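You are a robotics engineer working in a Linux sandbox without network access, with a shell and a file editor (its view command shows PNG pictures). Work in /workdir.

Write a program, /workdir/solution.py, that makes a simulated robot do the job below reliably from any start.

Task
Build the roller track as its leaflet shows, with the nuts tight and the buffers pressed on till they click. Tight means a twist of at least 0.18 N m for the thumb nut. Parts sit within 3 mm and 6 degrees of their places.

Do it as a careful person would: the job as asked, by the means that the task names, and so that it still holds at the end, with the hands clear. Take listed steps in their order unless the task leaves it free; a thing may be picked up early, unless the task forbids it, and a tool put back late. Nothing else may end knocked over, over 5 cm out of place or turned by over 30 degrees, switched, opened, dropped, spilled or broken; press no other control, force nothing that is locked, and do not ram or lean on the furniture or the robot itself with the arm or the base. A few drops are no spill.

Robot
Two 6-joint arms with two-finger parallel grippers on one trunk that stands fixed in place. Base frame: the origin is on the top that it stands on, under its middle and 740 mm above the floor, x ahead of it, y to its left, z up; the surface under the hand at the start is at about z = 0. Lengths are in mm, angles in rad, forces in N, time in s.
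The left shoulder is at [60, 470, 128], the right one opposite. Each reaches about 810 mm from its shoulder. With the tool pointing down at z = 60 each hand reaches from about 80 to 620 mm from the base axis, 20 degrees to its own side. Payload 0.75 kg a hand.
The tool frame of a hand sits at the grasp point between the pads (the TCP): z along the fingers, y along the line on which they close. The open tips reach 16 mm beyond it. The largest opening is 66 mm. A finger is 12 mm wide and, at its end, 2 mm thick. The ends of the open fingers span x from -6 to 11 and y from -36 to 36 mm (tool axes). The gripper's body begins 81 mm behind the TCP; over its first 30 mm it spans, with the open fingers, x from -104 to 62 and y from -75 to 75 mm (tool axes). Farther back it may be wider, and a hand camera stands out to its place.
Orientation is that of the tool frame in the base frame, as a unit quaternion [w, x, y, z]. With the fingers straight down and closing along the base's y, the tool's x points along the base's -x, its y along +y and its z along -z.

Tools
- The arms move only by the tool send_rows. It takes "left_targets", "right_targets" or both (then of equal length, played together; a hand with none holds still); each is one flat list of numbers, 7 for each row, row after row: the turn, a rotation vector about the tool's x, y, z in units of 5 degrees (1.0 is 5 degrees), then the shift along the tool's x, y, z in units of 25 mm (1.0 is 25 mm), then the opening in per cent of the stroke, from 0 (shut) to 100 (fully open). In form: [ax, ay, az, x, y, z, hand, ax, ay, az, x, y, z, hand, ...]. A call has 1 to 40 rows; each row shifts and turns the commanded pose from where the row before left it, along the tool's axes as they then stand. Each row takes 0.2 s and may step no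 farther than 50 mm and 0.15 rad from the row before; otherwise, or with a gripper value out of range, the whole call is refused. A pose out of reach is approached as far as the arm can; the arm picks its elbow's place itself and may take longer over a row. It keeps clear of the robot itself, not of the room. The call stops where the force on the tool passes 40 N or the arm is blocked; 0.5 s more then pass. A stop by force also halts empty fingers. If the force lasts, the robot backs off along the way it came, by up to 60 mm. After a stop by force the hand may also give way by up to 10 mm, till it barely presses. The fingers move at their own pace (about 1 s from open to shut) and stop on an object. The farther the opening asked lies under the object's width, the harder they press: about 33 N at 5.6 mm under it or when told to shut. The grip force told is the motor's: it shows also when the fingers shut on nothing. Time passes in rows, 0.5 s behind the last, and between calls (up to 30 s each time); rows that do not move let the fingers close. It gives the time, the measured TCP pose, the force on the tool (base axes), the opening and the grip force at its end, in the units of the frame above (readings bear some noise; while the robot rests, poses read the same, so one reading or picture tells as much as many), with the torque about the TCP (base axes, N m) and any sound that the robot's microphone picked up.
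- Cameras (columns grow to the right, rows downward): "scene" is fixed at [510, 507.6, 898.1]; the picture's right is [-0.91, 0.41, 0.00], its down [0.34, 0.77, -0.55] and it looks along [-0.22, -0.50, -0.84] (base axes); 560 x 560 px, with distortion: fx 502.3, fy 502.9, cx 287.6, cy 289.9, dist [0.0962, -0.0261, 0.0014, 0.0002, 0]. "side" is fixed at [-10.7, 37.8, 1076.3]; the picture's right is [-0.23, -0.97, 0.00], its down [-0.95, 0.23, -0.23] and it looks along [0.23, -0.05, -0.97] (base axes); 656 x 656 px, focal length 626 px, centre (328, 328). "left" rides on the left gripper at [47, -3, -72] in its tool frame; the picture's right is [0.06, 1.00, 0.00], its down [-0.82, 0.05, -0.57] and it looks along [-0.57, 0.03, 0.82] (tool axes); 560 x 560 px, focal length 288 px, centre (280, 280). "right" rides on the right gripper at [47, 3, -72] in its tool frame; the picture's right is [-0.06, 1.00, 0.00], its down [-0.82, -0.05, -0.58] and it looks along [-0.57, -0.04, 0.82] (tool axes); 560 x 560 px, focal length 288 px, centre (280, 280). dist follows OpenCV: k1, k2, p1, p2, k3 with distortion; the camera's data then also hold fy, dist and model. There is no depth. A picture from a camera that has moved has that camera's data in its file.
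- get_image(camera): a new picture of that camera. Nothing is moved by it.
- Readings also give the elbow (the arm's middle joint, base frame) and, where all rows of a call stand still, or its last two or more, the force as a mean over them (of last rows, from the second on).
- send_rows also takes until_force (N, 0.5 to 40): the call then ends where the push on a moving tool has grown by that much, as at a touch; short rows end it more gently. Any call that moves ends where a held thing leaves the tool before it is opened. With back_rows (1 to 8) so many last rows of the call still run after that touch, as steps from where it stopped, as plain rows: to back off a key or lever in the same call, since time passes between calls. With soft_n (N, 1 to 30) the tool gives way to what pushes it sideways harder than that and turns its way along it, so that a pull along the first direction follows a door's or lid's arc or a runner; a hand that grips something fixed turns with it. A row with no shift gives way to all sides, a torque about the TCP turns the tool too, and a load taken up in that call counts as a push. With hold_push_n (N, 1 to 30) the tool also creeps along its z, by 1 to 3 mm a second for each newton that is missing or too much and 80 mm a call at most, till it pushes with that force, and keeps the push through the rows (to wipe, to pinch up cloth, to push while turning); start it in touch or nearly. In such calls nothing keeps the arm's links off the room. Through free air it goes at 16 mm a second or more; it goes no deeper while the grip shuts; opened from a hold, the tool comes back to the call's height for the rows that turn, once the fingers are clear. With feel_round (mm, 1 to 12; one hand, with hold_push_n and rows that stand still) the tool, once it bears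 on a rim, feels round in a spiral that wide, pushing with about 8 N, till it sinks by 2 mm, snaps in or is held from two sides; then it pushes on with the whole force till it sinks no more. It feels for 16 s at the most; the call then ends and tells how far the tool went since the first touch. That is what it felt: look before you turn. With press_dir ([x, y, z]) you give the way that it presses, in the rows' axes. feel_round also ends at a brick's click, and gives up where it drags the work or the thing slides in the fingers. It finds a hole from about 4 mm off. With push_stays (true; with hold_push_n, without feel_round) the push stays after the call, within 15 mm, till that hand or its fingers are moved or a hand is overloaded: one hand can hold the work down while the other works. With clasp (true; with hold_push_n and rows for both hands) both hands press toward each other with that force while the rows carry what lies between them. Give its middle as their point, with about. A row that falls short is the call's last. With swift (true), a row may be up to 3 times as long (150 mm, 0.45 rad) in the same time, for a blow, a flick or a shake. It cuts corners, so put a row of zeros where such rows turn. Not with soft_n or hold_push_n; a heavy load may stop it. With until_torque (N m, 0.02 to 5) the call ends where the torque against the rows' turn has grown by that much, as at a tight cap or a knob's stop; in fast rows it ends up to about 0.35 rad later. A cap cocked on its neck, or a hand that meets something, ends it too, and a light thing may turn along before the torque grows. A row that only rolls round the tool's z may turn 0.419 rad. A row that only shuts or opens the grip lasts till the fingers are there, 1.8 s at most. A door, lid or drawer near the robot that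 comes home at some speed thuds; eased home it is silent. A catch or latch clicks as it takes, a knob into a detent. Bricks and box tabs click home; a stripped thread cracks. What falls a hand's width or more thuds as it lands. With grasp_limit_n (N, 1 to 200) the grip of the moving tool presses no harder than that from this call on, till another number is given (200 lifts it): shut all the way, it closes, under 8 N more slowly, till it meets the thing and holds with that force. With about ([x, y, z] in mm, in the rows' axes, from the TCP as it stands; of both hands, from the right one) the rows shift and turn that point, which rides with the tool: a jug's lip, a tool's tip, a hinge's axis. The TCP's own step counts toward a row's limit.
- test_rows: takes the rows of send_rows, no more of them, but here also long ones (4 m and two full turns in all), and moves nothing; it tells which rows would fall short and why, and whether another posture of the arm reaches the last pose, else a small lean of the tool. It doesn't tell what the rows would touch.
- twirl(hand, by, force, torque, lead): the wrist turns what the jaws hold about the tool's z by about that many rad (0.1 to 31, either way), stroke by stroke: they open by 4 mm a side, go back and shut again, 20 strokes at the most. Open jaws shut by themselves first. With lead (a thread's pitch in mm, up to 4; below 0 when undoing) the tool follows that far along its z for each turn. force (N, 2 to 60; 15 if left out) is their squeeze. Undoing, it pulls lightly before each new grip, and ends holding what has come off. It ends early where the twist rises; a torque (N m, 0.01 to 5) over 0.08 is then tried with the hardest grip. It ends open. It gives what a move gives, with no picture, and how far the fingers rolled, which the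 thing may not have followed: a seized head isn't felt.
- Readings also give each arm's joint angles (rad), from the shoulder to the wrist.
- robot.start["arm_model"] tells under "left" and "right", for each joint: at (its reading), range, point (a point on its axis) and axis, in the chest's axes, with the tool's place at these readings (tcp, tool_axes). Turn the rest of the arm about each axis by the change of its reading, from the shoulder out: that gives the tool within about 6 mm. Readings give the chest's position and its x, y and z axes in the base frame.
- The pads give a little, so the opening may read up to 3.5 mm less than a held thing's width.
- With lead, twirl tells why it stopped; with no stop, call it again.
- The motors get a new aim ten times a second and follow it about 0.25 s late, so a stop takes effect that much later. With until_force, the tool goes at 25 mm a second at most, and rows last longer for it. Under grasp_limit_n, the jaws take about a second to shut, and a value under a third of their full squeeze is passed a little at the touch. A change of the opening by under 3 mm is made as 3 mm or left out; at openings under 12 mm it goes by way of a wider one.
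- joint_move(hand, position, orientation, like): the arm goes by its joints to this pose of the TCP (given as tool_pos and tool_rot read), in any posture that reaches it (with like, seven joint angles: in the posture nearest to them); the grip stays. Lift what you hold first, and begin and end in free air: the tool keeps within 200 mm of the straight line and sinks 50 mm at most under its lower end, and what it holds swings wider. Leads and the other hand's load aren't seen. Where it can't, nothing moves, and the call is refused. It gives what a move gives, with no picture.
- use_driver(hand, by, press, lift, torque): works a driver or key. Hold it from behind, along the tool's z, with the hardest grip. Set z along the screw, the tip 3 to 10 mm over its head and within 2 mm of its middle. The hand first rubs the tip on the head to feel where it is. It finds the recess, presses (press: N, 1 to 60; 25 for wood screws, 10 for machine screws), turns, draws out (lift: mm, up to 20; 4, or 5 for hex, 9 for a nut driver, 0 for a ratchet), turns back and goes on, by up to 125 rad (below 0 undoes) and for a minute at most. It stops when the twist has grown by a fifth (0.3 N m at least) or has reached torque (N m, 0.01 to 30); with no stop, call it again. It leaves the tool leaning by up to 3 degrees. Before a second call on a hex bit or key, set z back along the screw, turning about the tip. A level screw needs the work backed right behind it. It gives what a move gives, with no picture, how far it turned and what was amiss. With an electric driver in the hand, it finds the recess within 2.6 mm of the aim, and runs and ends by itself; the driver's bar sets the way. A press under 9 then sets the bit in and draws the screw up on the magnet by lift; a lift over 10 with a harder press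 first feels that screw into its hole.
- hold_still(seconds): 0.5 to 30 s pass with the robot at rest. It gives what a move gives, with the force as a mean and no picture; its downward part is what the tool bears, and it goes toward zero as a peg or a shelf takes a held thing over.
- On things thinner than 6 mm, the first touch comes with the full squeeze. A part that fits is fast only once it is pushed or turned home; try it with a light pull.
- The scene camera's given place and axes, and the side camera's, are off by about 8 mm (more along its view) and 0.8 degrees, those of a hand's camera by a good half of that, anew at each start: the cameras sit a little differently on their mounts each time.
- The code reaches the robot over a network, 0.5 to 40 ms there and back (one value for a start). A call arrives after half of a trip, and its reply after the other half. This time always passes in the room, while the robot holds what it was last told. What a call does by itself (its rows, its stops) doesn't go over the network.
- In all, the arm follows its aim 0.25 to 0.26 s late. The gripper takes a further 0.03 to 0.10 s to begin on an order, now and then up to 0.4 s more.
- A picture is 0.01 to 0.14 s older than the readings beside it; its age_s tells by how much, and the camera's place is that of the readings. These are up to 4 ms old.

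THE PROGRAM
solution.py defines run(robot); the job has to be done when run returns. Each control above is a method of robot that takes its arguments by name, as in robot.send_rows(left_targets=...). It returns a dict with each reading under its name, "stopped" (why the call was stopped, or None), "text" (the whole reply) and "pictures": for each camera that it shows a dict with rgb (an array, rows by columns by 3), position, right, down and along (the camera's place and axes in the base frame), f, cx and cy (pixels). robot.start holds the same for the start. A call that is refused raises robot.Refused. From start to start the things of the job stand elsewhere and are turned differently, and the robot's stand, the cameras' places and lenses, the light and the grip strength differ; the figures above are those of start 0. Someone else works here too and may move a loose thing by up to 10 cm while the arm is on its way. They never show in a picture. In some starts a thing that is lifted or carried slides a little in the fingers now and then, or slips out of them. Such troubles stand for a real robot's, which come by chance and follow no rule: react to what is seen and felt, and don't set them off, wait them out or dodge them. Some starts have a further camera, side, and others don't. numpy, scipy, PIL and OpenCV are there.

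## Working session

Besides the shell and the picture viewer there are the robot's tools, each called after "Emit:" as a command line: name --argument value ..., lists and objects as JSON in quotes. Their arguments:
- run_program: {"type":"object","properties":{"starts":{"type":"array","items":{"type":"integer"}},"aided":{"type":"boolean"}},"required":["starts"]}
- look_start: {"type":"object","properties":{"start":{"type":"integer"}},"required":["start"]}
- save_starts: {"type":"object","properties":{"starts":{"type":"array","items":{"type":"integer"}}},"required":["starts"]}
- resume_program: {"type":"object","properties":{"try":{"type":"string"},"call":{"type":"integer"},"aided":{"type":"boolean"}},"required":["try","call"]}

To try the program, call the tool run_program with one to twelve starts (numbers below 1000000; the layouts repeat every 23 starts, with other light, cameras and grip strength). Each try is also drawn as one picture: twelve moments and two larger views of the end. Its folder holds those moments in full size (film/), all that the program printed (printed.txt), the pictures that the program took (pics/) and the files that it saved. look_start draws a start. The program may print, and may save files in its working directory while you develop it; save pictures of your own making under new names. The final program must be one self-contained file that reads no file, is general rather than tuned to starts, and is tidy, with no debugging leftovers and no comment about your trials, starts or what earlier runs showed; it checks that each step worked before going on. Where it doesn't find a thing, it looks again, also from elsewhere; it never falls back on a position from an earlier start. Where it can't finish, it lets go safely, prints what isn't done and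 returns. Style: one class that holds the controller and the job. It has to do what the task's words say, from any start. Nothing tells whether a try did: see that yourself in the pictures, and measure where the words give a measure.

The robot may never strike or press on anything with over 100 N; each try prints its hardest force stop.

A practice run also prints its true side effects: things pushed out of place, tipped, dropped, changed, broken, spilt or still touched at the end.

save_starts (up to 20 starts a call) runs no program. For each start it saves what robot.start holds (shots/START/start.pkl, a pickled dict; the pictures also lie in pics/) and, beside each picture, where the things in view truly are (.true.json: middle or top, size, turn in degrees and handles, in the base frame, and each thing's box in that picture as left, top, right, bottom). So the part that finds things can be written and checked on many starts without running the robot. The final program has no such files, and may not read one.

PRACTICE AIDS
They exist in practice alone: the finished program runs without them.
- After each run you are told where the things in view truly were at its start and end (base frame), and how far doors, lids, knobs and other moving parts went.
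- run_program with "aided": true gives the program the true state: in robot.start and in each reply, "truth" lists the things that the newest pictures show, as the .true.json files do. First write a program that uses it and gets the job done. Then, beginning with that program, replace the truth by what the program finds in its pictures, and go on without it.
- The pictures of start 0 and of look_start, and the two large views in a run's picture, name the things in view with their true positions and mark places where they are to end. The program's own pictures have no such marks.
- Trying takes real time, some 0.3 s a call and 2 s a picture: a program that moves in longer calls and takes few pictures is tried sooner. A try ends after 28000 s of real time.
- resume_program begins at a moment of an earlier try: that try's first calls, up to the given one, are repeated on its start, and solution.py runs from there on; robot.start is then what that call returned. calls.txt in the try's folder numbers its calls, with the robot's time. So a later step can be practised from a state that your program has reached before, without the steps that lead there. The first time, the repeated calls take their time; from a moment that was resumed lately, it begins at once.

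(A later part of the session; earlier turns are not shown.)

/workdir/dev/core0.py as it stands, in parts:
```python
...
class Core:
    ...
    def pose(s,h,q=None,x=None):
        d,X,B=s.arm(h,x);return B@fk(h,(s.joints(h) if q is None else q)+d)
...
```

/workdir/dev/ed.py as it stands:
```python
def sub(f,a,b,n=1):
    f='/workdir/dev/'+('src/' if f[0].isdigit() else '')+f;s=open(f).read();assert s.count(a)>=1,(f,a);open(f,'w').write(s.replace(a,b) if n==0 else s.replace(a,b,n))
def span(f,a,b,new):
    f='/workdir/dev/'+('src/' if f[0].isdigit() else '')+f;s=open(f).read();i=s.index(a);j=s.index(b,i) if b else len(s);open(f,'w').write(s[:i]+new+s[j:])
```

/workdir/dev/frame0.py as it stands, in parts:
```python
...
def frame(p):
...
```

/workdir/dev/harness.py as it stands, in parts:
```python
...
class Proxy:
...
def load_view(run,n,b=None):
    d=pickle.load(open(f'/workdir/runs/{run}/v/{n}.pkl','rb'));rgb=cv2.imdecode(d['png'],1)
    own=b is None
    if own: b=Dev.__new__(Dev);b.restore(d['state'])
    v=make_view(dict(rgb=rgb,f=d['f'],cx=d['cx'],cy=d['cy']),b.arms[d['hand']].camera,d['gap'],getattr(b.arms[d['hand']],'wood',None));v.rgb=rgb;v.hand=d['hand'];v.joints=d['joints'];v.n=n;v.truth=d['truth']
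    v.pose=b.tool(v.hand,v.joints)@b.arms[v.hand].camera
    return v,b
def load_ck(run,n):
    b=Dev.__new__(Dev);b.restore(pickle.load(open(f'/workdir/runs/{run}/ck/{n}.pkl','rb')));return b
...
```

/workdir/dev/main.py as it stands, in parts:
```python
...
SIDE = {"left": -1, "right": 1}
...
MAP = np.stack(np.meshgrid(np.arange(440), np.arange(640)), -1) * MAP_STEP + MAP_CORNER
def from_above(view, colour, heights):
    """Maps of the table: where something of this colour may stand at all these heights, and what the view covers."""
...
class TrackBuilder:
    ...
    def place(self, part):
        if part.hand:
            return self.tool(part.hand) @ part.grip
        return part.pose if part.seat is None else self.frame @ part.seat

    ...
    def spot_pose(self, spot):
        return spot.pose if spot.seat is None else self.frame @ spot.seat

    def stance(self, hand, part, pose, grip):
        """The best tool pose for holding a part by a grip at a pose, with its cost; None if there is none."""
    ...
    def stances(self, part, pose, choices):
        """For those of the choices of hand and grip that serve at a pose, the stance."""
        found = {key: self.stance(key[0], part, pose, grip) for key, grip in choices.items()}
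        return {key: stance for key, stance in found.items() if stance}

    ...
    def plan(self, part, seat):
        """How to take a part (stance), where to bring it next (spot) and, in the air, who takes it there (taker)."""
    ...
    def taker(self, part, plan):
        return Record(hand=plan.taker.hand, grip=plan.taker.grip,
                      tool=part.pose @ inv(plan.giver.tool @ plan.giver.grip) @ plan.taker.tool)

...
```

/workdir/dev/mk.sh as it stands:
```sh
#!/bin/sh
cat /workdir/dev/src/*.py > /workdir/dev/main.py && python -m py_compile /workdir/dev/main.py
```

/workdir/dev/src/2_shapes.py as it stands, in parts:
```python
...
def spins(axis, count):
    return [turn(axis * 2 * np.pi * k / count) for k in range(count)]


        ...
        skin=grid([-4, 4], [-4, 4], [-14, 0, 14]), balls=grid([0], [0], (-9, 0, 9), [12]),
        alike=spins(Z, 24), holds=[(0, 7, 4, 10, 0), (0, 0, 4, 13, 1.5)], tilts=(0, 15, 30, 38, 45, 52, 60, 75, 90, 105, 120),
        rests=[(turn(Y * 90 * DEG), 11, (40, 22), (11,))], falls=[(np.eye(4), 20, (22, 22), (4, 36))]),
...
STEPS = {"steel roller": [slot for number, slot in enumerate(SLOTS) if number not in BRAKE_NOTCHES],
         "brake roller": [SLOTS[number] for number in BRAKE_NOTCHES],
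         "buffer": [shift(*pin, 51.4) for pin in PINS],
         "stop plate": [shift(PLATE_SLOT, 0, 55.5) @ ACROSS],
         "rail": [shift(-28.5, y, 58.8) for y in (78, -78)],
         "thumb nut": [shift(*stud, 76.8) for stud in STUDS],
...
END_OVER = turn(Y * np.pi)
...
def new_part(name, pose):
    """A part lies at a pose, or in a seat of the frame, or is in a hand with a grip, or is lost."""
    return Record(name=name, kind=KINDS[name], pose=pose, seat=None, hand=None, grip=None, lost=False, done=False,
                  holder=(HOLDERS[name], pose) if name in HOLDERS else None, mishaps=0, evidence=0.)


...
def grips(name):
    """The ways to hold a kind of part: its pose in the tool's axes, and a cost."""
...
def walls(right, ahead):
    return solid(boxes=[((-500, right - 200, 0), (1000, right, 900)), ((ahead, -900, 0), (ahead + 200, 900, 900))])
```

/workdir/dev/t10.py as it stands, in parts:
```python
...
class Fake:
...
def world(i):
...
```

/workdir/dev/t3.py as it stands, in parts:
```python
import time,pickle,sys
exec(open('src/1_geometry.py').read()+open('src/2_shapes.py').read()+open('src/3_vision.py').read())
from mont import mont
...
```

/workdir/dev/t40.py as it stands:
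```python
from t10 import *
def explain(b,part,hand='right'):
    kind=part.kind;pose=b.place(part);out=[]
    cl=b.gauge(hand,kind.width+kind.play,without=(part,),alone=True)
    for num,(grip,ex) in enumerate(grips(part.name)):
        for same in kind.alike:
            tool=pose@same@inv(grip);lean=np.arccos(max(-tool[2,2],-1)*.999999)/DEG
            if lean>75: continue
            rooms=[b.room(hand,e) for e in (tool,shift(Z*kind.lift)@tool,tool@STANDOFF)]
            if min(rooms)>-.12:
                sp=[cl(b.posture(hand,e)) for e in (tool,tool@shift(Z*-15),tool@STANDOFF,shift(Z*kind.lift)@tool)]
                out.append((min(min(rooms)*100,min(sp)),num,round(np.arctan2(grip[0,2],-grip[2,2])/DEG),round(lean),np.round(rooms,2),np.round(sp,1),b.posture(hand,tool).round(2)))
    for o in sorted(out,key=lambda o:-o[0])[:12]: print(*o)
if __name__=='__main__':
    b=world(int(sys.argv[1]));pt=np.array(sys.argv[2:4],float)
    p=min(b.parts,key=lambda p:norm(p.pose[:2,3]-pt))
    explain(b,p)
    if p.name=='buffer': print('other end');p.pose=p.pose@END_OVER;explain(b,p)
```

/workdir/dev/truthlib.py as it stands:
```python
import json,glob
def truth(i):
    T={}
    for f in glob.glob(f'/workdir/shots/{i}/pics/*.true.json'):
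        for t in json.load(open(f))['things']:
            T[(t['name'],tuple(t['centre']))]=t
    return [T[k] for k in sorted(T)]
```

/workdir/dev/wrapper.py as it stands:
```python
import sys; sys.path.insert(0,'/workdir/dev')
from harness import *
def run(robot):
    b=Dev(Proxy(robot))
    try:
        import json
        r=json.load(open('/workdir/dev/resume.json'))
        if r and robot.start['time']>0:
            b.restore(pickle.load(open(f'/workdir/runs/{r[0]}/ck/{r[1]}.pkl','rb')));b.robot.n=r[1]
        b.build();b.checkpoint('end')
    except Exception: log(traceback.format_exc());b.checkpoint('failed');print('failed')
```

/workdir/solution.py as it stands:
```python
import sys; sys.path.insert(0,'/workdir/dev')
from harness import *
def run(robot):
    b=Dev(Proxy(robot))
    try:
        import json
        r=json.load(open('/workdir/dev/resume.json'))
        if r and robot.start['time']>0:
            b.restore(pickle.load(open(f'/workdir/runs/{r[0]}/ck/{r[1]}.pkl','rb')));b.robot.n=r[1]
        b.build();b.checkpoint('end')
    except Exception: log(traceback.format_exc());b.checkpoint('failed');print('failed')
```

```bash
cd /workdir/dev; export OMP_NUM_THREADS=1; python - <<'E'
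from ed import *
sub('2_shapes.py','''        alike=spins(Z, 24), holds=[(0, 7, 4, 10, 0), (0, 0, 4, 13, 1.5)], tilts=(0, 15, 30, 38, 45, 52, 60, 75, 90, 105, 120),''','''        alike=spins(Z, 24), holds=[(0, 7, 4, 10, 0), (0, 7, 4, 12.5, 1.2), (0, 0, 4, 13, 1.5), (0, -7, 4, 12.5, 2)],
        tilts=(0, 15, 30, 38, 45, 52, 60, 75, 90, 105, 120),''')
E
sh mk.sh; ls ../runs/021_start34/ck; cat > t41.py <<'E'
from t10 import *
def full(b,only=None):
    t0=time.time();out=[];first={p.name:p.pose for p in b.parts}
    for name,seats in STEPS.items():
        for seat in sorted(seats,key=lambda s:(b.frame@s)[1,3]):
            if any(p.done and np.allclose(p.seat,seat) for p in b.parts): continue
            c=[p for p in b.parts if p.name==name and not p.done]
            if not c: c=[new_part(name,first[name])];b.parts+=c
            p=min(c,key=lambda p:norm((b.place(p)-b.frame@seat)[:,3]));txt='';p.lost=False
            for k in range(3 if not only or name in only else 0):
                try: pl=b.plan(p,seat)
                except RuntimeError as e:
                    ch={(h,k):g for h in SIDE for k,(g,_) in enumerate(grips(name))};txt+=f'NONE(s{len(b.stances(p,b.place(p),ch))},e{len(b.stances(p,b.frame@seat,ch))})@{b.place(p)[:2,3].round()}>{(b.frame@seat)[:2,3].round()}';break
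                txt+=f'{pl.stance.hand[0]}{pl.cost:.1f}'+('^' if pl.spot.air else '')
                if pl.spot.air: p.hand=pl.taker.hand;p.grip=pl.taker.grip
                else: p.hand=None;p.seat=pl.spot.seat;p.pose=b.spot_pose(pl.spot)
                if pl.spot.seat is seat: break
            p.hand=None;p.seat=seat;p.done=True
            if txt: out.append(name[:2]+':'+txt)
    print(' '.join(out),round(time.time()-t0),flush=True)
if __name__=='__main__':
    for a in sys.argv[1:]:
        if a.isdigit():
            for flip in (0,1):
                b=world(int(a));print(a,end=' ')
                for p in b.parts:
                    if p.name=='buffer' and flip: p.pose=p.pose@END_OVER
                full(b,['buffer'])
        else:
            n=min(int(f[:-4]) for f in os.listdir(f'../runs/{a}/ck'));b=load_ck(a,n);b.robot=Proxy(Fake());b.fixtures['walls']=walls(-638,740),np.eye(4);print(a,b.fixtures['leaflet'][1][:3,3].round(),end=' ');full(b)
E
(python t41.py 021_start34 15 12 > /tmp/o1 2>&1 &  python t41.py 021_start28 16 17 > /tmp/o2 2>&1; wait); cat /tmp/o1 /tmp/o2
```

```text
116.pkl
146.pkl
170.pkl
202.pkl
233.pkl
263.pkl
286.pkl
303.pkl
337.pkl
348.pkl
358.pkl
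369.pkl
378.pkl
396.pkl
409.pkl
420.pkl
433.pkl
446.pkl
459.pkl
472.pkl
482.pkl
494.pkl
508.pkl
86.pkl
021_start34 [514.  25.   0.] st:l2.3 st:l1.6 st:l1.1 st:l0.8 br:l1.8 br:l0.9 bu:r9.6l5.3 bu:r4.8 st:r7.4^l0.8 ra:r1.2 ra:r1.7 th:r1.4 th:r1.3 th:r4.3 th:r6.5l1.8 fl:r9.6^l1.5 67
15 bu:r13.5r5.5 bu:r5.2 37
15 bu:r14.3r5.5 bu:r9.7r5.5 56
12 bu:r9.2 bu:r15.1l4.8 51
12 bu:r10.0l4.8 bu:r5.4 43
021_start28 [531. -51.  -0.] st:l2.3 st:l1.5 st:l1.0 st:l1.1 br:l1.7 br:l0.9 bu:r10.4l5.1 bu:r4.7 st:r2.1 ra:r1.6 ra:l2.2 th:r1.9 th:r6.8r1.2 th:r1.0 th:r6.0l1.4 fl:r2.7 67
16 bu:r8.2 bu:r20.3r8.5 51
16 bu:r11.1r6.0 bu:r5.8 48
17 bu:r10.8r5.2 bu:r15.2r9.2 51
17 bu:r10.2r5.2 bu:r6.4 38
```

```bash
cd /workdir/runs; grep -h -c mishap 021_*/log.txt | xargs; for r in 021_start23 021_start34; do echo == $r; grep -n -B3 -A1 "left the tool" $r/log.txt | cut -c1-260 | head -40; done; grep -h "mishap" 021_*/log.txt | sed 's/\[[0-9]*\]//; s/\[.*//' | sort | uniq -c
```

```text
18 15 15 16 14 2 7 11 12 12
== 021_start23
82-    [212] settle 1x miss [ 0.8 -0.1  0. ] rot [-0.1 -0.3 -0.4] F [0.0, -0.8, 3.3]
83-    [213] part 0.92/56 True d [-0.2  0.4  0.4  0.   0.   0.1]
84-    [215] settle 2x miss [-0.5 -0.4  1. ] rot [ 0.1 -0.   0.3] F [0.8, 0.0, 2.4]
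85:  [219] send_rows {} STOPPED stopped in row 7 (left hand): the held thing left the tool; the commanded pose is now the measured one []
86:  !! mishap [219] RuntimeError: the left arm was stopped: stopped in row 7 (left hand): the held thing left the tool; the commanded pose is now the measured one ['mount:1635', 'advance:1616', 'set_in:1456', 'travel:942', 'send:832']
87-    [222] part 0.86/78 True d [-0.9  1.4  5.2  0.3  0.1  0.4]
--
93-    [226] settle 2x miss [-0.2  0.5  0.2] rot [ 0.3  0.  -0.3] F [1.6, -2.0, -0.6]
94-    [227] part 0.88/56 True d [-0.5  1.2  0.9  0.3  0.1  0. ]
95-    [228] settle 1x miss [ 0.2 -0.7 -0.4] rot [0. 0. 0.] F [-0.8, -1.1, 3.1]
96:  [230] send_rows {} STOPPED stopped in row 5 (left hand): the held thing left the tool; the commanded pose is now the measured one []
97:  !! mishap [230] RuntimeError: the left arm was stopped: stopped in row 5 (left hand): the held thing left the tool; the commanded pose is now the measured one ['mount:1635', 'advance:1613', 'pick:1406', 'move:884', 'send:832']
98-    [234] part 0.85/78 True d [-1.1  3.3  3.6  0.4  0.1  1.1]
--
104-    [237] settle 1x miss [ 0.   0.2 -1. ] rot [ 0.  -0.2  0.2] F [1.1, -0.2, 1.7]
105-    [238] part 0.89/59 True d [-0.2  0.7 -0.4  0.2  0.1  0.1]
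106-    [241] settle 3x miss [0.5 0.1 1.8] rot [-0.1  0.   0.2] F [-0.4, -0.6, 2.5]
107:  [244] send_rows {} STOPPED stopped in row 11 (left hand): the held thing left the tool; the commanded pose is now the measured one []
108:  !! mishap [244] RuntimeError: the left arm was stopped: stopped in row 11 (left hand): the held thing left the tool; the commanded pose is now the measured one ['mount:1635', 'advance:1616', 'set_in:1456', 'travel:942', 'send:832']
109-    [247] part 0.87/77 True d [-0.3 -0.3 -7.2 -0.   0.1  0. ]
== 021_start34
122-    [268] part 0.94/68 True d [-0.1 -0.3 -0.3  0.  -0.  -0.1]
123-    [272] settle 4x miss [ 0.1 -0.2  2.4] rot [0.4 0.3 0. ] F [-0.9, 0.4, 0.8]
124-    [277] grip 0.89/57 d [-0.6 -0.1 -0.7 -0.  -0.1 -0.1] w 18.1 in frame [ -43.2 -207.5   47.8]
125:  [278] send_rows {} STOPPED stopped in row 4 (right hand): the held thing left the tool; the commanded pose is now the measured one []
126:  !! mishap [278] RuntimeError: the right arm was stopped: stopped in row 4 (right hand): the held thing left the tool; the commanded pose is now the measured one ['mount:1635', 'advance:1616', 'set_in:1459', 'settle:892', 'move:884', 'send:832']
127-    [282] part 0.61/15 False d [ 0.2  4.7  0.  -0.   0.  -0.5]
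      2   !! mishap  RuntimeError: no way to bring the brake roller to its place 
      1   !! mishap  RuntimeError: the buffer can't be set down as it is held 
      3   !! mishap  RuntimeError: the buffer isn't where it was 
      1   !! mishap  RuntimeError: the buffer slipped out 
     67   !! mishap  RuntimeError: the fingers missed the buffer 
      3   !! mishap  RuntimeError: the flag isn't where it was 
      1   !! mishap  RuntimeError: the left arm was stopped: stopped in row 11 (left hand): the held thing left the tool; the commanded pose is now the measured one 
      1   !! mishap  RuntimeError: the left arm was stopped: stopped in row 5 (left hand): the held thing left the tool; the commanded pose is now the measured one 
      1   !! mishap  RuntimeError: the left arm was stopped: stopped in row 7 (left hand): the held thing left the tool; the commanded pose is now the measured one 
      2   !! mishap  RuntimeError: the rail won't go in 
      1   !! mishap  RuntimeError: the right arm was stopped: stopped in row 10 (right hand): the arm was blocked; the commanded pose is now the measured one 
      1   !! mishap  RuntimeError: the right arm was stopped: stopped in row 11 (right hand): the arm was blocked (upper arm on something outside); the commanded pose is now the measured one 
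      1   !! mishap  RuntimeError: the right arm was stopped: stopped in row 17 (right hand): the arm was blocked (upper arm on something outside); the commanded pose is now the measured one 
      1   !! mishap  RuntimeError: the right arm was stopped: stopped in row 2 (right hand): the arm was blocked (upper arm on something outside); the commanded pose is now the measured one 
      1   !! mishap  RuntimeError: the right arm was stopped: stopped in row 30 (right hand): the arm was blocked (upper arm on something outside); the commanded pose is now the measured one 
     26   !! mishap  RuntimeError: the right arm was stopped: stopped in row 4 (right hand): the arm was blocked (upper arm on something outside); the commanded pose is now the measured one 
      1   !! mishap  RuntimeError: the right arm was stopped: stopped in row 4 (right hand): the held thing left the tool; the commanded pose is now the measured one 
      1   !! mishap  RuntimeError: the right arm was stopped: stopped in row 8 (right hand): the arm was blocked (upper arm on something outside); the commanded pose is now the measured one 
      1   !! mishap  RuntimeError: the right arm was stopped: stopped in row 9 (right hand): the arm was blocked (upper arm on something outside); the commanded pose is now the measured one 
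      1   !! mishap  RuntimeError: the right arm was stopped: stopped in row 9 (right hand): the arm was blocked; the commanded pose is now the measured one 
      1   !! mishap  RuntimeError: the stop plate or the frame has shifted 
      1   !! mishap  RuntimeError: the thumb nut isn't where it was 
      2   !! mishap  RuntimeError: the thumb nut or the frame has shifted 
      1   !! mishap  RuntimeError: the thumb nut won't go in 
```

```bash
cd /workdir/dev; export OMP_NUM_THREADS=1; cat > t42.py <<'E'
from harness import *
for run in sys.argv[1:]:
    n=min(int(f[:-4]) for f in os.listdir(f'../runs/{run}/ck'));b=load_ck(run,n)
    ns=sorted(k for k in (int(f[:-4]) for f in os.listdir(f'../runs/{run}/v')) if k<=n)[-11:]
    views=[load_view(run,k,b)[0] for k in ns]
    wood, covered = np.sum([from_above(view, "wood", (0,)) for view in views], 0)
    w,c=wood[:, 150:].sum(1),covered[:, 150:].sum(1)
    print(run,b.fixtures['walls'][0].boxes[0,1,1],b.fixtures['walls'][0].boxes[1,0,0],' '.join(f'{int(MAP[i,0,1])}:{w[i]/max(c[i],1):.2f}' for i in range(30,80,5)))
    w,c=wood[:220].sum(0),covered[:220].sum(0)
    print('     ',' '.join(f'{int(MAP[0,i,0])}:{w[i]/max(c[i],1):.2f}' for i in range(385,440,5)))
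E
python t42.py 021_start39 021_start23 021_start34 021_start37 021_start42 021_start44 021_start45
```

```text
021_start39 -688.0 742.0 -700:0.00 -690:0.48 -680:1.00 -670:1.00 -660:1.00 -650:1.00 -640:1.00 -630:1.00 -620:1.00 -610:0.95
      690:0.92 700:0.90 710:0.90 720:0.99 730:1.00 740:1.00 750:0.00 760:0.00 770:0.00 780:0.00 790:0.00
021_start23 -640.0 742.0 -700:0.00 -690:0.00 -680:0.00 -670:0.00 -660:0.00 -650:0.00 -640:0.96 -630:0.91 -620:0.90 -610:0.91
      690:1.00 700:1.00 710:1.00 720:1.00 730:1.00 740:1.00 750:0.00 760:0.00 770:0.00 780:0.00 790:0.00
021_start34 -642.0 732.0 -700:0.00 -690:0.00 -680:0.00 -670:0.00 -660:0.00 -650:0.00 -640:1.00 -630:1.00 -620:1.00 -610:1.00
      690:0.90 700:0.91 710:0.95 720:1.00 730:1.00 740:0.00 750:0.00 760:0.00 770:0.00 780:0.00 790:0.00
021_start37 -640.0 736.0 -700:0.00 -690:0.00 -680:0.00 -670:0.00 -660:0.00 -650:0.00 -640:0.93 -630:1.00 -620:1.00 -610:1.00
      690:0.92 700:0.96 710:0.99 720:1.00 730:1.00 740:0.00 750:0.00 760:0.00 770:0.00 780:0.00 790:0.00
021_start42 -636.0 744.0 -700:0.00 -690:0.00 -680:0.00 -670:0.00 -660:0.00 -650:0.00 -640:0.00 -630:1.00 -620:0.98 -610:0.92
      690:0.97 700:1.00 710:1.00 720:1.00 730:1.00 740:1.00 750:0.00 760:0.00 770:0.00 780:0.00 790:0.00
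021_start44 -636.0 742.0 -700:0.00 -690:0.00 -680:0.00 -670:0.00 -660:0.00 -650:0.00 -640:0.00 -630:0.99 -620:0.97 -610:0.95
      690:1.00 700:0.99 710:0.98 720:0.97 730:0.98 740:0.99 750:0.00 760:0.00 770:0.00 780:0.00 790:0.00
021_start45 -640.0 740.0 -700:0.00 -690:0.00 -680:0.00 -670:0.00 -660:0.00 -650:0.00 -640:1.00 -630:1.00 -620:0.97 -610:0.92
      690:1.00 700:1.00 710:1.00 720:1.00 730:1.00 740:0.86 750:0.00 760:0.00 770:0.00 780:0.00 790:0.00
```

```bash
cd /workdir/dev
cp wrapper.py ../solution.py; cat resume.json
```

```text
[]
```

Emit:
run_program --starts '[49,51,57,58,61,62,63,68,46,56]' --aided true

```text
start 49: the program ran to its end; ended at 1497 s after 1060 calls; force stops 0; side effects: none; picture: runs/023_start49/film.png
truly, at the start (base frame, mm): track frame middle [292.0, -59.0, 38.0], turned -91.0 degrees; steel roller middle [245.0, 291.0, 22.0], turned -17.0 degrees; steel roller middle [329.0, 266.0, 22.0], turned -17.0 degrees; brake roller middle [203.0, 304.0, 22.0], turned -17.0 degrees; steel roller middle [413.0, 240.0, 22.0], turned -17.0 degrees; steel roller middle [287.0, 279.0, 22.0], turned -17.0 degrees; brake roller middle [371.0, 253.0, 22.0], turned -17.0 degrees; guide rail middle [414.0, -77.0, 9.0], turned -88.0 degrees; guide rail middle [480.0, -64.0, 9.0], turned -95.0 degrees; stop plate middle [469.0, -330.0, 45.0], turned -69.0 degrees; route flag middle [508.0, -430.0, 66.0], turned -69.0 degrees; rubber buffer middle [250.0, -463.0, 11.0], turned -42.0 degrees; thumb nut middle [372.0, -289.0, 9.0], turned -89.0 degrees; thumb nut middle [266.0, -382.0, 9.0], turned -165.0 degrees; rubber buffer middle [122.0, -136.0, 11.0], turned 20.0 degrees; thumb nut middle [164.0, -63.0, 9.0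], turned 132.0 degrees
truly, at the end (base frame, mm): track frame middle [293.0, -59.0, 38.0], turned -91.0 degrees; steel roller middle [295.0, 84.0, 43.0], turned 89.0 degrees; steel roller middle [294.0, -54.0, 43.0], turned -91.0 degrees; brake roller middle [294.0, -8.0, 43.0], turned -91.0 degrees; steel roller middle [293.0, -100.0, 43.0], turned 89.0 degrees; steel roller middle [294.0, 38.0, 43.0], turned -91.0 degrees; brake roller middle [292.0, -146.0, 43.0], turned 89.0 degrees; guide rail middle [372.0, -32.0, 59.0], turned -91.0 degrees; guide rail middle [216.0, -29.0, 59.0], turned -91.0 degrees; stop plate middle [302.0, -214.0, 64.0], turned 0.0 degrees; route flag middle [370.0, -188.0, 110.0], turned 89.0 degrees; rubber buffer middle [260.0, -191.0, 52.0], turned -180.0 degrees; thumb nut middle [370.0, -124.0, 77.0], turned -76.0 degrees; thumb nut middle [216.0, 62.0, 77.0], turned -125.0 degrees; rubber buffer middle [324.0, -191.0, 52.0], turned -162.0 degrees; thumb nut middle [214.0, -122.0, 77.0], turned -147.0 degrees
trying again: the stop plate or the frame has shifted
trying again: the stop plate isn't home
trying again: the stop plate or the frame has shifted

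start 51: the program ran to its end; ended at 1402 s after 1014 calls; force stops 0; side effects: none; picture: runs/023_start51/film.png
truly, at the start (base frame, mm): track frame middle [207.0, -32.0, 38.0], turned 114.0 degrees; steel roller middle [312.0, 288.0, 22.0], turned 18.0 degrees; steel roller middle [396.0, 314.0, 22.0], turned 18.0 degrees; brake roller middle [270.0, 274.0, 22.0], turned 18.0 degrees; steel roller middle [479.0, 341.0, 22.0], turned 18.0 degrees; steel roller middle [354.0, 301.0, 22.0], turned 18.0 degrees; brake roller middle [438.0, 328.0, 22.0], turned 18.0 degrees; guide rail middle [405.0, 1.0, 9.0], turned -94.0 degrees; guide rail middle [463.0, 16.0, 9.0], turned -88.0 degrees; stop plate middle [432.0, -263.0, 45.0], turned -94.0 degrees; route flag middle [424.0, -370.0, 66.0], turned -94.0 degrees; rubber buffer middle [350.0, -365.0, 11.0], turned 56.0 degrees; thumb nut middle [225.0, -343.0, 9.0], turned -153.0 degrees; thumb nut middle [150.0, -366.0, 9.0], turned 21.0 degrees; rubber buffer middle [213.0, -285.0, 11.0], turned 44.0 degrees; thumb nut middle [517.0, -452.0, 9.0], turned -127.0 degrees
truly, at the end (base frame, mm): track frame middle [208.0, -32.0, 38.0], turned 114.0 degrees; steel roller middle [267.0, -162.0, 43.0], turned 114.0 degrees; steel roller middle [210.0, -37.0, 43.0], turned 114.0 degrees; brake roller middle [229.0, -79.0, 43.0], turned 114.0 degrees; steel roller middle [190.0, 5.0, 43.0], turned -66.0 degrees; steel roller middle [247.0, -121.0, 43.0], turned 114.0 degrees; brake roller middle [173.0, 47.0, 43.0], turned -66.0 degrees; guide rail middle [149.0, -89.0, 59.0], turned 114.0 degrees; guide rail middle [291.0, -26.0, 59.0], turned -66.0 degrees; stop plate middle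 [144.0, 109.0, 55.0], turned 24.0 degrees; route flag middle [83.0, 52.0, 110.0], turned -66.0 degrees; rubber buffer middle [183.0, 101.0, 52.0], turned -49.0 degrees; thumb nut middle [187.0, -174.0, 77.0], turned -75.0 degrees; thumb nut middle [329.0, -109.0, 77.0], turned 120.0 degrees; rubber buffer middle [125.0, 75.0, 52.0], turned -71.0 degrees; thumb nut middle [111.0, -6.0, 77.0], turned 82.0 degrees
trying again: the thumb nut or the frame has shifted

start 57: the program ran to its end; ended at 1344 s after 917 calls; force stops 0; side effects: none; picture: runs/023_start57/film.png
truly, at the start (base frame, mm): track frame middle [160.0, -45.0, 38.0], turned 90.0 degrees; steel roller middle [259.0, 258.0, 22.0], turned 19.0 degrees; steel roller middle [342.0, 286.0, 22.0], turned 19.0 degrees; brake roller middle [217.0, 244.0, 22.0], turned 19.0 degrees; steel roller middle [425.0, 314.0, 22.0], turned 19.0 degrees; steel roller middle [300.0, 272.0, 22.0], turned 19.0 degrees; brake roller middle [384.0, 300.0, 22.0], turned 19.0 degrees; guide rail middle [418.0, -58.0, 9.0], turned -89.0 degrees; guide rail middle [461.0, -44.0, 9.0], turned -91.0 degrees; stop plate middle [435.0, -332.0, 45.0], turned -86.0 degrees; route flag middle [443.0, -439.0, 66.0], turned -86.0 degrees; rubber buffer middle [516.0, -270.0, 11.0], turned -51.0 degrees; thumb nut middle [317.0, -342.0, 9.0], turned 31.0 degrees; thumb nut middle [255.0, -421.0, 9.0], turned -59.0 degrees; rubber buffer middle [491.0, -520.0, 11.0], turned 56.0 degrees; thumb nut middle [621.0, -255.0, 9.0], turned -116.0 degrees
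truly, at the end (base frame, mm): track frame middle [160.0, -45.0, 38.0], turned 90.0 degrees; steel roller middle [162.0, -188.0, 43.0], turned -90.0 degrees; steel roller middle [160.0, -51.0, 43.0], turned -90.0 degrees; brake roller middle [161.0, -97.0, 43.0], turned -90.0 degrees; steel roller middle [160.0, -5.0, 43.0], turned 90.0 degrees; steel roller middle [161.0, -143.0, 43.0], turned -90.0 degrees; brake roller middle [160.0, 41.0, 43.0], turned 90.0 degrees; guide rail middle [239.0, -72.0, 59.0], turned 90.0 degrees; guide rail middle [82.0, -74.0, 59.0], turned -89.0 degrees; stop plate middle [149.0, 109.0, 64.0], turned 1.0 degrees; route flag middle [443.0, -439.0, 66.0], turned -86.0 degrees; rubber buffer middle [191.0, 87.0, 52.0], turned 157.0 degrees; thumb nut middle [83.0, -166.0, 77.0], turned 99.0 degrees; thumb nut middle [238.0, 19.0, 77.0], turned 14.0 degrees; rubber buffer middle [127.0, 86.0, 52.0], turned -70.0 degrees; thumb nut middle [82.0, 18.0, 84.0], turned -66.0 degrees
trying again: the stop plate lies differently than planned for
trying again: the right arm was stopped: stopped in row 6 (right hand): the held thing left the tool; the commanded pose is now the measured one
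trying again: the fingers slid off the nut
trying again: there is no room to turn the nut
trying again: there is no room to turn the nut
trying again: the thumb nut can't be reached
trying again: the thumb nut can't be reached
trying again: the thumb nut can't be reached
trying again: the thumb nut can't be reached
trying again: the thumb nut can't be reached
trying again: the thumb nut can't be reached
trying again: the thumb nut can't be reached
trying again: the thumb nut can't be reached
trying again: the thumb nut can't be reached
trying again: the thumb nut can't be reached
trying again: the thumb nut can't be reached
giving up: a thumb nut couldn't be fitted
not done: 1 x thumb nut
not done: 1 x flag

start 58: the program ran to its end; ended at 1334 s after 921 calls; force stops 0; side effects: none; picture: runs/023_start58/film.png
truly, at the start (base frame, mm): track frame middle [240.0, -26.0, 38.0], turned 87.0 degrees; steel roller middle [293.0, 283.0, 22.0], turned -11.0 degrees; steel roller middle [380.0, 267.0, 22.0], turned -11.0 degrees; brake roller middle [250.0, 291.0, 22.0], turned -11.0 degrees; steel roller middle [466.0, 250.0, 22.0], turned -11.0 degrees; steel roller middle [336.0, 275.0, 22.0], turned -11.0 degrees; brake roller middle [423.0, 258.0, 22.0], turned -11.0 degrees; guide rail middle [378.0, -43.0, 9.0], turned -84.0 degrees; guide rail middle [441.0, -64.0, 9.0], turned -91.0 degrees; stop plate middle [420.0, -302.0, 45.0], turned -93.0 degrees; route flag middle [415.0, -409.0, 66.0], turned -93.0 degrees; rubber buffer middle [96.0, -333.0, 11.0], turned -138.0 degrees; thumb nut middle [314.0, -474.0, 9.0], turned -160.0 degrees; thumb nut middle [332.0, -429.0, 9.0], turned 178.0 degrees; rubber buffer middle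 [228.0, -321.0, 11.0], turned -35.0 degrees; thumb nut middle [251.0, -425.0, 9.0], turned 137.0 degrees
truly, at the end (base frame, mm): track frame middle [240.0, -26.0, 38.0], turned 86.0 degrees; steel roller middle [234.0, -124.0, 43.0], turned -94.0 degrees; steel roller middle [240.0, -31.0, 43.0], turned -94.0 degrees; brake roller middle [237.0, -78.0, 43.0], turned -94.0 degrees; steel roller middle [242.0, 14.0, 43.0], turned 86.0 degrees; steel roller middle [230.0, -169.0, 43.0], turned -94.0 degrees; brake roller middle [245.0, 60.0, 43.0], turned 86.0 degrees; guide rail middle [316.0, -59.0, 59.0], turned 86.0 degrees; guide rail middle [160.0, -50.0, 59.0], turned 87.0 degrees; stop plate middle [248.0, 128.0, 55.0], turned 177.0 degrees; route flag middle [169.0, 106.0, 110.0], turned -93.0 degrees; rubber buffer middle [216.0, 107.0, 52.0], turned -104.0 degrees; thumb nut middle [166.0, 42.0, 77.0], turned -65.0 degrees; thumb nut middle [322.0, 32.0, 77.0], turned -124.0 degrees; rubber buffer middle [280.0, 103.0, 52.0], turned -164.0 degrees; thumb nut middle [155.0, -142.0, 77.0], turned -152.0 degrees
trying again: the buffer isn't home
trying again: the flag isn't where it was

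start 61: the program ran to its end; ended at 936 s after 583 calls; force stops 3, the hardest at 42 N; side effects: none; picture: runs/023_start61/film.png
truly, at the start (base frame, mm): track frame middle [187.0, -130.0, 38.0], turned -81.0 degrees; steel roller middle [186.0, 196.0, 22.0], turned -9.0 degrees; steel roller middle [273.0, 182.0, 22.0], turned -9.0 degrees; brake roller middle [142.0, 203.0, 22.0], turned -9.0 degrees; steel roller middle [359.0, 168.0, 22.0], turned -9.0 degrees; steel roller middle [229.0, 189.0, 22.0], turned -9.0 degrees; brake roller middle [316.0, 175.0, 22.0], turned -9.0 degrees; guide rail middle [408.0, -123.0, 9.0], turned 80.0 degrees; guide rail middle [475.0, -171.0, 9.0], turned -90.0 degrees; stop plate middle [364.0, -468.0, 45.0], turned -89.0 degrees; route flag middle [365.0, -575.0, 66.0], turned -89.0 degrees; rubber buffer middle [182.0, -569.0, 11.0], turned -93.0 degrees; thumb nut middle [206.0, -400.0, 9.0], turned -144.0 degrees; thumb nut middle [547.0, -399.0, 9.0], turned -158.0 degrees; rubber buffer middle [448.0, -490.0, 11.0], turned -99.0 degrees; thumb nut middle [433.0, -386.0, 9.0], turned -138.0 degrees
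truly, at the end (base frame, mm): track frame middle [187.0, -130.0, 38.0], turned -81.0 degrees; steel roller middle [173.0, -34.0, 43.0], turned -81.0 degrees; steel roller middle [193.0, -170.0, 43.0], turned -81.0 degrees; brake roller middle [179.0, -80.0, 44.0], turned 99.0 degrees; steel roller middle [164.0, 12.0, 43.0], turned -81.0 degrees; steel roller middle [186.0, -125.0, 43.0], turned -81.0 degrees; brake roller middle [200.0, -215.0, 43.0], turned 99.0 degrees; guide rail middle [408.0, -123.0, 9.0], turned 80.0 degrees; guide rail middle [475.0, -171.0, 9.0], turned -90.0 degrees; stop plate middle [364.0, -468.0, 45.0], turned -89.0 degrees; route flag middle [365.0, -575.0, 66.0], turned -89.0 degrees; rubber buffer middle [182.0, -569.0, 11.0], turned -93.0 degrees; thumb nut middle [206.0, -400.0, 9.0], turned -144.0 degrees; thumb nut middle [547.0, -399.0, 9.0], turned -158.0 degrees; rubber buffer middle [175.0, -265.0, 52.0], turned 3.0 degrees; thumb nut middle [433.0, -386.0, 9.0], turned -138.0 degrees
trying again: the frame isn't where it was
trying again: the right arm has no clear way
trying again: the right arm was stopped: out of reach
trying again: the right arm was stopped: stopped in row 2 (right hand): the force on the tool passed its limit at 40 N (the readings are from after the stop); the commanded pose is now the measured one
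trying again: the right arm was stopped: stopped in row 2 (right hand): the force on the tool passed its limit at 41 N (the readings are from after the stop); the commanded pose is now the measured one
trying again: the right arm was stopped: stopped in row 2 (right hand): the force on the tool passed its limit at 42 N (the readings are from after the stop); the commanded pose is now the measured one
trying again: the buffer or the frame has shifted
trying again: the right arm has no clear way
trying again: the right arm has no clear way
trying again: the right arm was stopped: out of reach
trying again: the right arm has no clear way
trying again: the right arm was stopped: out of reach
trying again: the right arm has no clear way
trying again: the right arm has no clear way
trying again: the right arm has no clear way
trying again: the right arm has no clear way
trying again: the right arm has no clear way
trying again: the right arm was stopped: out of reach
trying again: the right arm has no clear way
trying again: the right arm was stopped: out of reach
trying again: the right arm has no clear way
giving up: a buffer couldn't be fitted
not done: 1 x buffer
not done: 1 x stop plate
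not done: 2 x rail
not done: 4 x thumb nut
not done: 1 x flag

start 62: the program ran to its end; ended at 1451 s after 1018 calls; force stops 0; side effects: none; picture: runs/023_start62/film.png
truly, at the start (base frame, mm): track frame middle [260.0, -78.0, 38.0], turned -94.0 degrees; steel roller middle [229.0, 213.0, 22.0], turned 19.0 degrees; steel roller middle [312.0, 241.0, 22.0], turned 19.0 degrees; brake roller middle [188.0, 198.0, 22.0], turned 19.0 degrees; steel roller middle [396.0, 270.0, 22.0], turned 19.0 degrees; steel roller middle [271.0, 227.0, 22.0], turned 19.0 degrees; brake roller middle [354.0, 255.0, 22.0], turned 19.0 degrees; guide rail middle [405.0, -59.0, 9.0], turned -91.0 degrees; guide rail middle [450.0, -150.0, 9.0], turned -92.0 degrees; stop plate middle [422.0, -390.0, 45.0], turned -92.0 degrees; route flag middle [418.0, -497.0, 66.0], turned -92.0 degrees; rubber buffer middle [34.0, -165.0, 11.0], turned 172.0 degrees; thumb nut middle [268.0, -399.0, 9.0], turned 152.0 degrees; thumb nut middle [537.0, -414.0, 9.0], turned 106.0 degrees; rubber buffer middle [195.0, -481.0, 11.0], turned 153.0 degrees; thumb nut middle [342.0, -547.0, 9.0], turned 40.0 degrees
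truly, at the end (base frame, mm): track frame middle [261.0, -78.0, 38.0], turned -94.0 degrees; steel roller middle [258.0, -118.0, 43.0], turned -94.0 degrees; steel roller middle [267.0, 20.0, 43.0], turned -94.0 degrees; brake roller middle [254.0, -164.0, 43.0], turned -94.0 degrees; steel roller middle [271.0, 65.0, 43.0], turned 86.0 degrees; steel roller middle [261.0, -73.0, 43.0], turned -94.0 degrees; brake roller middle [263.0, -26.0, 43.0], turned -94.0 degrees; guide rail middle [340.0, -55.0, 59.0], turned 86.0 degrees; guide rail middle [185.0, -43.0, 59.0], turned 86.0 degrees; stop plate middle [249.0, -231.0, 55.0], turned 176.0 degrees; route flag middle [330.0, -210.0, 110.0], turned 86.0 degrees; rubber buffer middle [283.0, -211.0, 52.0], turned 176.0 degrees; thumb nut middle [334.0, -147.0, 77.0], turned -145.0 degrees; thumb nut middle [347.0, 37.0, 77.0], turned -52.0 degrees; rubber buffer middle [219.0, -207.0, 52.0], turned 169.0 degrees; thumb nut middle [191.0, 48.0, 77.0], turned 161.0 degrees
trying again: the stop plate isn't home
trying again: the stop plate lies differently than planned for
trying again: the stop plate isn't where it was
trying again: the stop plate isn't home
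trying again: the stop plate or the frame has shifted
trying again: the right arm was stopped: stopped in row 1 (right hand): the held thing left the tool; the commanded pose is now the measured one

start 63: the program ran to its end; ended at 993 s after 694 calls; force stops 3, the hardest at 68 N; side effects: track guide0 is still touched; picture: runs/023_start63/film.png
truly, at the start (base frame, mm): track frame middle [269.0, -123.0, 38.0], turned -89.0 degrees; steel roller middle [219.0, 228.0, 22.0], turned -7.0 degrees; steel roller middle [306.0, 217.0, 22.0], turned -7.0 degrees; brake roller middle [175.0, 233.0, 22.0], turned -7.0 degrees; steel roller middle [394.0, 206.0, 22.0], turned -7.0 degrees; steel roller middle [263.0, 222.0, 22.0], turned -7.0 degrees; brake roller middle [350.0, 212.0, 22.0], turned -7.0 degrees; guide rail middle [420.0, -191.0, 9.0], turned -85.0 degrees; guide rail middle [479.0, -148.0, 9.0], turned -92.0 degrees; stop plate middle [355.0, -445.0, 45.0], turned -78.0 degrees; route flag middle [377.0, -550.0, 66.0], turned -78.0 degrees; rubber buffer middle [571.0, -519.0, 11.0], turned -92.0 degrees; thumb nut middle [91.0, -59.0, 9.0], turned 29.0 degrees; thumb nut middle [222.0, -343.0, 9.0], turned -91.0 degrees; rubber buffer middle [254.0, -483.0, 11.0], turned -129.0 degrees; thumb nut middle [260.0, -537.0, 9.0], turned -71.0 degrees
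truly, at the end (base frame, mm): track frame middle [269.0, -122.0, 38.0], turned -89.0 degrees; steel roller middle [268.0, -24.0, 43.0], turned -89.0 degrees; steel roller middle [268.0, -162.0, 43.0], turned -89.0 degrees; brake roller middle [268.0, -71.0, 44.0], turned -89.0 degrees; steel roller middle [267.0, 21.0, 43.0], turned 91.0 degrees; steel roller middle [269.0, -116.0, 43.0], turned -89.0 degrees; brake roller middle [271.0, -209.0, 43.0], turned 91.0 degrees; guide rail middle [460.0, -415.0, 284.0], turned 6.0 degrees; guide rail middle [479.0, -148.0, 9.0], turned -92.0 degrees; stop plate middle [271.0, -277.0, 55.0], turned -179.0 degrees; route flag middle [376.0, -550.0, 66.0], turned -78.0 degrees; rubber buffer middle [302.0, -253.0, 52.0], turned -139.0 degrees; thumb nut middle [91.0, -59.0, 9.0], turned 29.0 degrees; thumb nut middle [222.0, -343.0, 9.0], turned -91.0 degrees; rubber buffer middle [238.0, -254.0, 52.0], turned -52.0 degrees; thumb nut middle [260.0, -537.0, 9.0], turned -71.0 degrees
trying again: the right arm was stopped: stopped in row 2 (right hand): the force on the tool passed its limit at 40 N (the readings are from after the stop); the commanded pose is now the measured one
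trying again: the right arm was stopped: stopped in row 2 (right hand): the force on the tool passed its limit at 44 N (the readings are from after the stop); the commanded pose is now the measured one
trying again: the right arm was stopped: stopped in row 3 (right hand): the force on the tool passed its limit at 68 N (the readings are from after the stop); the commanded pose is now the measured one
trying again: the stop plate or the frame has shifted
trying again: the stop plate or the frame has shifted
trying again: the rail lies differently than planned for
trying again: the rail won't go in
trying again: no way to bring the rail to its place
trying again: no way to bring the rail to its place
trying again: no way to bring the rail to its place
trying again: no way to bring the rail to its place
trying again: no way to bring the rail to its place
trying again: no way to bring the rail to its place
trying again: no way to bring the rail to its place
trying again: no way to bring the rail to its place
trying again: no way to bring the rail to its place
trying again: no way to bring the rail to its place
trying again: no way to bring the rail to its place
trying again: no way to bring the rail to its place
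giving up: a rail couldn't be fitted
not done: 2 x rail
not done: 4 x thumb nut
not done: 1 x flag

start 68: the program ran to its end; ended at 1352 s after 956 calls; force stops 1, the hardest at 40 N; side effects: none; picture: runs/023_start68/film.png
truly, at the start (base frame, mm): track frame middle [297.0, -71.0, 38.0], turned -91.0 degrees; steel roller middle [344.0, 288.0, 22.0], turned 0.0 degrees; steel roller middle [432.0, 289.0, 22.0], turned 0.0 degrees; brake roller middle [300.0, 288.0, 22.0], turned 0.0 degrees; steel roller middle [520.0, 290.0, 22.0], turned 0.0 degrees; steel roller middle [388.0, 289.0, 22.0], turned 0.0 degrees; brake roller middle [476.0, 289.0, 22.0], turned 0.0 degrees; guide rail middle [415.0, -20.0, 9.0], turned -90.0 degrees; guide rail middle [470.0, -43.0, 9.0], turned 89.0 degrees; stop plate middle [414.0, -337.0, 45.0], turned -88.0 degrees; route flag middle [417.0, -443.0, 66.0], turned -88.0 degrees; rubber buffer middle [155.0, -217.0, 11.0], turned 141.0 degrees; thumb nut middle [143.0, -128.0, 9.0], turned -60.0 degrees; thumb nut middle [564.0, -462.0, 9.0], turned -95.0 degrees; rubber buffer middle [537.0, -320.0, 11.0], turned 162.0 degrees; thumb nut middle [152.0, -44.0, 9.0], turned 104.0 degrees
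truly, at the end (base frame, mm): track frame middle [297.0, -72.0, 38.0], turned -91.0 degrees; steel roller middle [296.0, -112.0, 43.0], turned -91.0 degrees; steel roller middle [298.0, 26.0, 43.0], turned -91.0 degrees; brake roller middle [295.0, -158.0, 43.0], turned 89.0 degrees; steel roller middle [300.0, 72.0, 43.0], turned -91.0 degrees; steel roller middle [297.0, -66.0, 43.0], turned -91.0 degrees; brake roller middle [298.0, -20.0, 43.0], turned 89.0 degrees; guide rail middle [376.0, -44.0, 59.0], turned -91.0 degrees; guide rail middle [219.0, -42.0, 59.0], turned -91.0 degrees; stop plate middle [295.0, -226.0, 55.0], turned 179.0 degrees; route flag middle [374.0, -201.0, 110.0], turned 89.0 degrees; rubber buffer middle [327.0, -204.0, 52.0], turned -84.0 degrees; thumb nut middle [218.0, -134.0, 77.0], turned -117.0 degrees; thumb nut middle [221.0, 50.0, 77.0], turned -156.0 degrees; rubber buffer middle [263.0, -203.0, 52.0], turned -87.0 degrees; thumb nut middle [377.0, 48.0, 77.0], turned 11.0 degrees
trying again: the right arm was stopped: stopped in row 5 (right hand): the force on the tool passed its limit at 40 N (the readings are from after the stop); the commanded pose is now the measured one
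trying again: the buffer isn't where it was
trying again: the rail or the frame has shifted
trying again: the left arm was stopped: stopped in row 6 (left hand): the held thing left the tool; the commanded pose is now the measured one

start 46: the program ran to its end; ended at 1289 s after 858 calls; force stops 1, the hardest at 42 N; side effects: none; picture: runs/023_start46/film.png
truly, at the start (base frame, mm): track frame middle [289.0, -20.0, 38.0], turned -94.0 degrees; steel roller middle [232.0, 296.0, 22.0], turned 14.0 degrees; steel roller middle [318.0, 317.0, 22.0], turned 14.0 degrees; brake roller middle [189.0, 286.0, 22.0], turned 14.0 degrees; steel roller middle [403.0, 337.0, 22.0], turned 14.0 degrees; steel roller middle [275.0, 306.0, 22.0], turned 14.0 degrees; brake roller middle [360.0, 327.0, 22.0], turned 14.0 degrees; guide rail middle [424.0, -5.0, 9.0], turned -93.0 degrees; guide rail middle [470.0, -32.0, 9.0], turned -90.0 degrees; stop plate middle [440.0, -286.0, 45.0], turned -77.0 degrees; route flag middle [463.0, -390.0, 66.0], turned -77.0 degrees; rubber buffer middle [137.0, 22.0, 11.0], turned -73.0 degrees; thumb nut middle [213.0, -312.0, 9.0], turned 111.0 degrees; thumb nut middle [352.0, -386.0, 9.0], turned 120.0 degrees; rubber buffer middle [49.0, -158.0, 11.0], turned 78.0 degrees; thumb nut middle [334.0, -316.0, 9.0], turned 163.0 degrees
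truly, at the end (base frame, mm): track frame middle [289.0, -20.0, 38.0], turned -94.0 degrees; steel roller middle [286.0, -61.0, 43.0], turned -94.0 degrees; steel roller middle [295.0, 78.0, 43.0], turned -94.0 degrees; brake roller middle [284.0, -106.0, 43.0], turned 86.0 degrees; steel roller middle [300.0, 123.0, 43.0], turned 86.0 degrees; steel roller middle [289.0, -15.0, 43.0], turned -94.0 degrees; brake roller middle [293.0, 32.0, 43.0], turned -94.0 degrees; guide rail middle [369.0, 3.0, 59.0], turned -94.0 degrees; guide rail middle [213.0, 15.0, 59.0], turned -94.0 degrees; stop plate middle [280.0, -174.0, 55.0], turned 176.0 degrees; route flag middle [358.0, -152.0, 110.0], turned 86.0 degrees; rubber buffer middle [312.0, -153.0, 52.0], turned -166.0 degrees; thumb nut middle [207.0, -78.0, 77.0], turned 160.0 degrees; thumb nut middle [375.0, 95.0, 77.0], turned 143.0 degrees; rubber buffer middle [248.0, -149.0, 52.0], turned -81.0 degrees; thumb nut middle [363.0, -88.0, 77.0], turned -153.0 degrees
trying again: the right arm was stopped: stopped in row 5 (right hand): the force on the tool passed its limit at 42 N (the readings are from after the stop); the commanded pose is now the measured one

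start 56: the program ran to its end; ended at 614 s after 388 calls; force stops 1, the hardest at 42 N; side effects: track buffer1 is still touched; picture: runs/023_start56/film.png
truly, at the start (base frame, mm): track frame middle [261.0, 46.0, 38.0], turned -88.0 degrees; steel roller middle [253.0, 347.0, 22.0], turned -6.0 degrees; steel roller middle [340.0, 338.0, 22.0], turned -6.0 degrees; brake roller middle [209.0, 352.0, 22.0], turned -6.0 degrees; steel roller middle [428.0, 330.0, 22.0], turned -6.0 degrees; steel roller middle [296.0, 343.0, 22.0], turned -6.0 degrees; brake roller middle [384.0, 334.0, 22.0], turned -6.0 degrees; guide rail middle [393.0, 82.0, 9.0], turned -89.0 degrees; guide rail middle [480.0, 11.0, 9.0], turned -83.0 degrees; stop plate middle [446.0, -215.0, 45.0], turned -74.0 degrees; route flag middle [475.0, -318.0, 66.0], turned -74.0 degrees; rubber buffer middle [460.0, -381.0, 11.0], turned 12.0 degrees; thumb nut middle [523.0, -416.0, 9.0], turned 14.0 degrees; thumb nut middle [81.0, 15.0, 9.0], turned -106.0 degrees; rubber buffer middle [163.0, -244.0, 11.0], turned 69.0 degrees; thumb nut middle [284.0, -272.0, 9.0], turned 122.0 degrees
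truly, at the end (base frame, mm): track frame middle [261.0, 46.0, 38.0], turned -88.0 degrees; steel roller middle [261.0, 51.0, 43.0], turned 92.0 degrees; steel roller middle [258.0, 143.0, 43.0], turned 92.0 degrees; brake roller middle [259.0, 98.0, 43.0], turned 92.0 degrees; steel roller middle [256.0, 190.0, 43.0], turned 92.0 degrees; steel roller middle [262.0, 6.0, 43.0], turned -88.0 degrees; brake roller middle [263.0, -41.0, 43.0], turned -88.0 degrees; guide rail middle [393.0, 82.0, 9.0], turned -89.0 degrees; guide rail middle [480.0, 11.0, 9.0], turned -83.0 degrees; stop plate middle [446.0, -215.0, 45.0], turned -74.0 degrees; route flag middle [475.0, -318.0, 66.0], turned -74.0 degrees; rubber buffer middle [460.0, -381.0, 11.0], turned 12.0 degrees; thumb nut middle [523.0, -416.0, 9.0], turned 14.0 degrees; thumb nut middle [81.0, 15.0, 9.0], turned -106.0 degrees; rubber buffer middle [404.0, -418.0, 235.0], turned 117.0 degrees; thumb nut middle [284.0, -272.0, 9.0], turned 122.0 degrees
trying again: the right arm was stopped: stopped in row 9 (right hand): the held thing left the tool; the commanded pose is now the measured one
trying again: the right arm was stopped: stopped in row 3 (right hand): the force on the tool passed its limit at 42 N (the readings are from after the stop); the commanded pose is now the measured one
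trying again: no way to bring the buffer to its place
trying again: no way to bring the buffer to its place
trying again: no way to bring the buffer to its place
trying again: no way to bring the buffer to its place
trying again: no way to bring the buffer to its place
trying again: no way to bring the buffer to its place
trying again: no way to bring the buffer to its place
trying again: no way to bring the buffer to its place
trying again: no way to bring the buffer to its place
trying again: no way to bring the buffer to its place
trying again: no way to bring the buffer to its place
trying again: no way to bring the buffer to its place
giving up: a buffer couldn't be fitted
not done: 2 x buffer
not done: 1 x stop plate
not done: 2 x rail
not done: 4 x thumb nut
not done: 1 x flag
```

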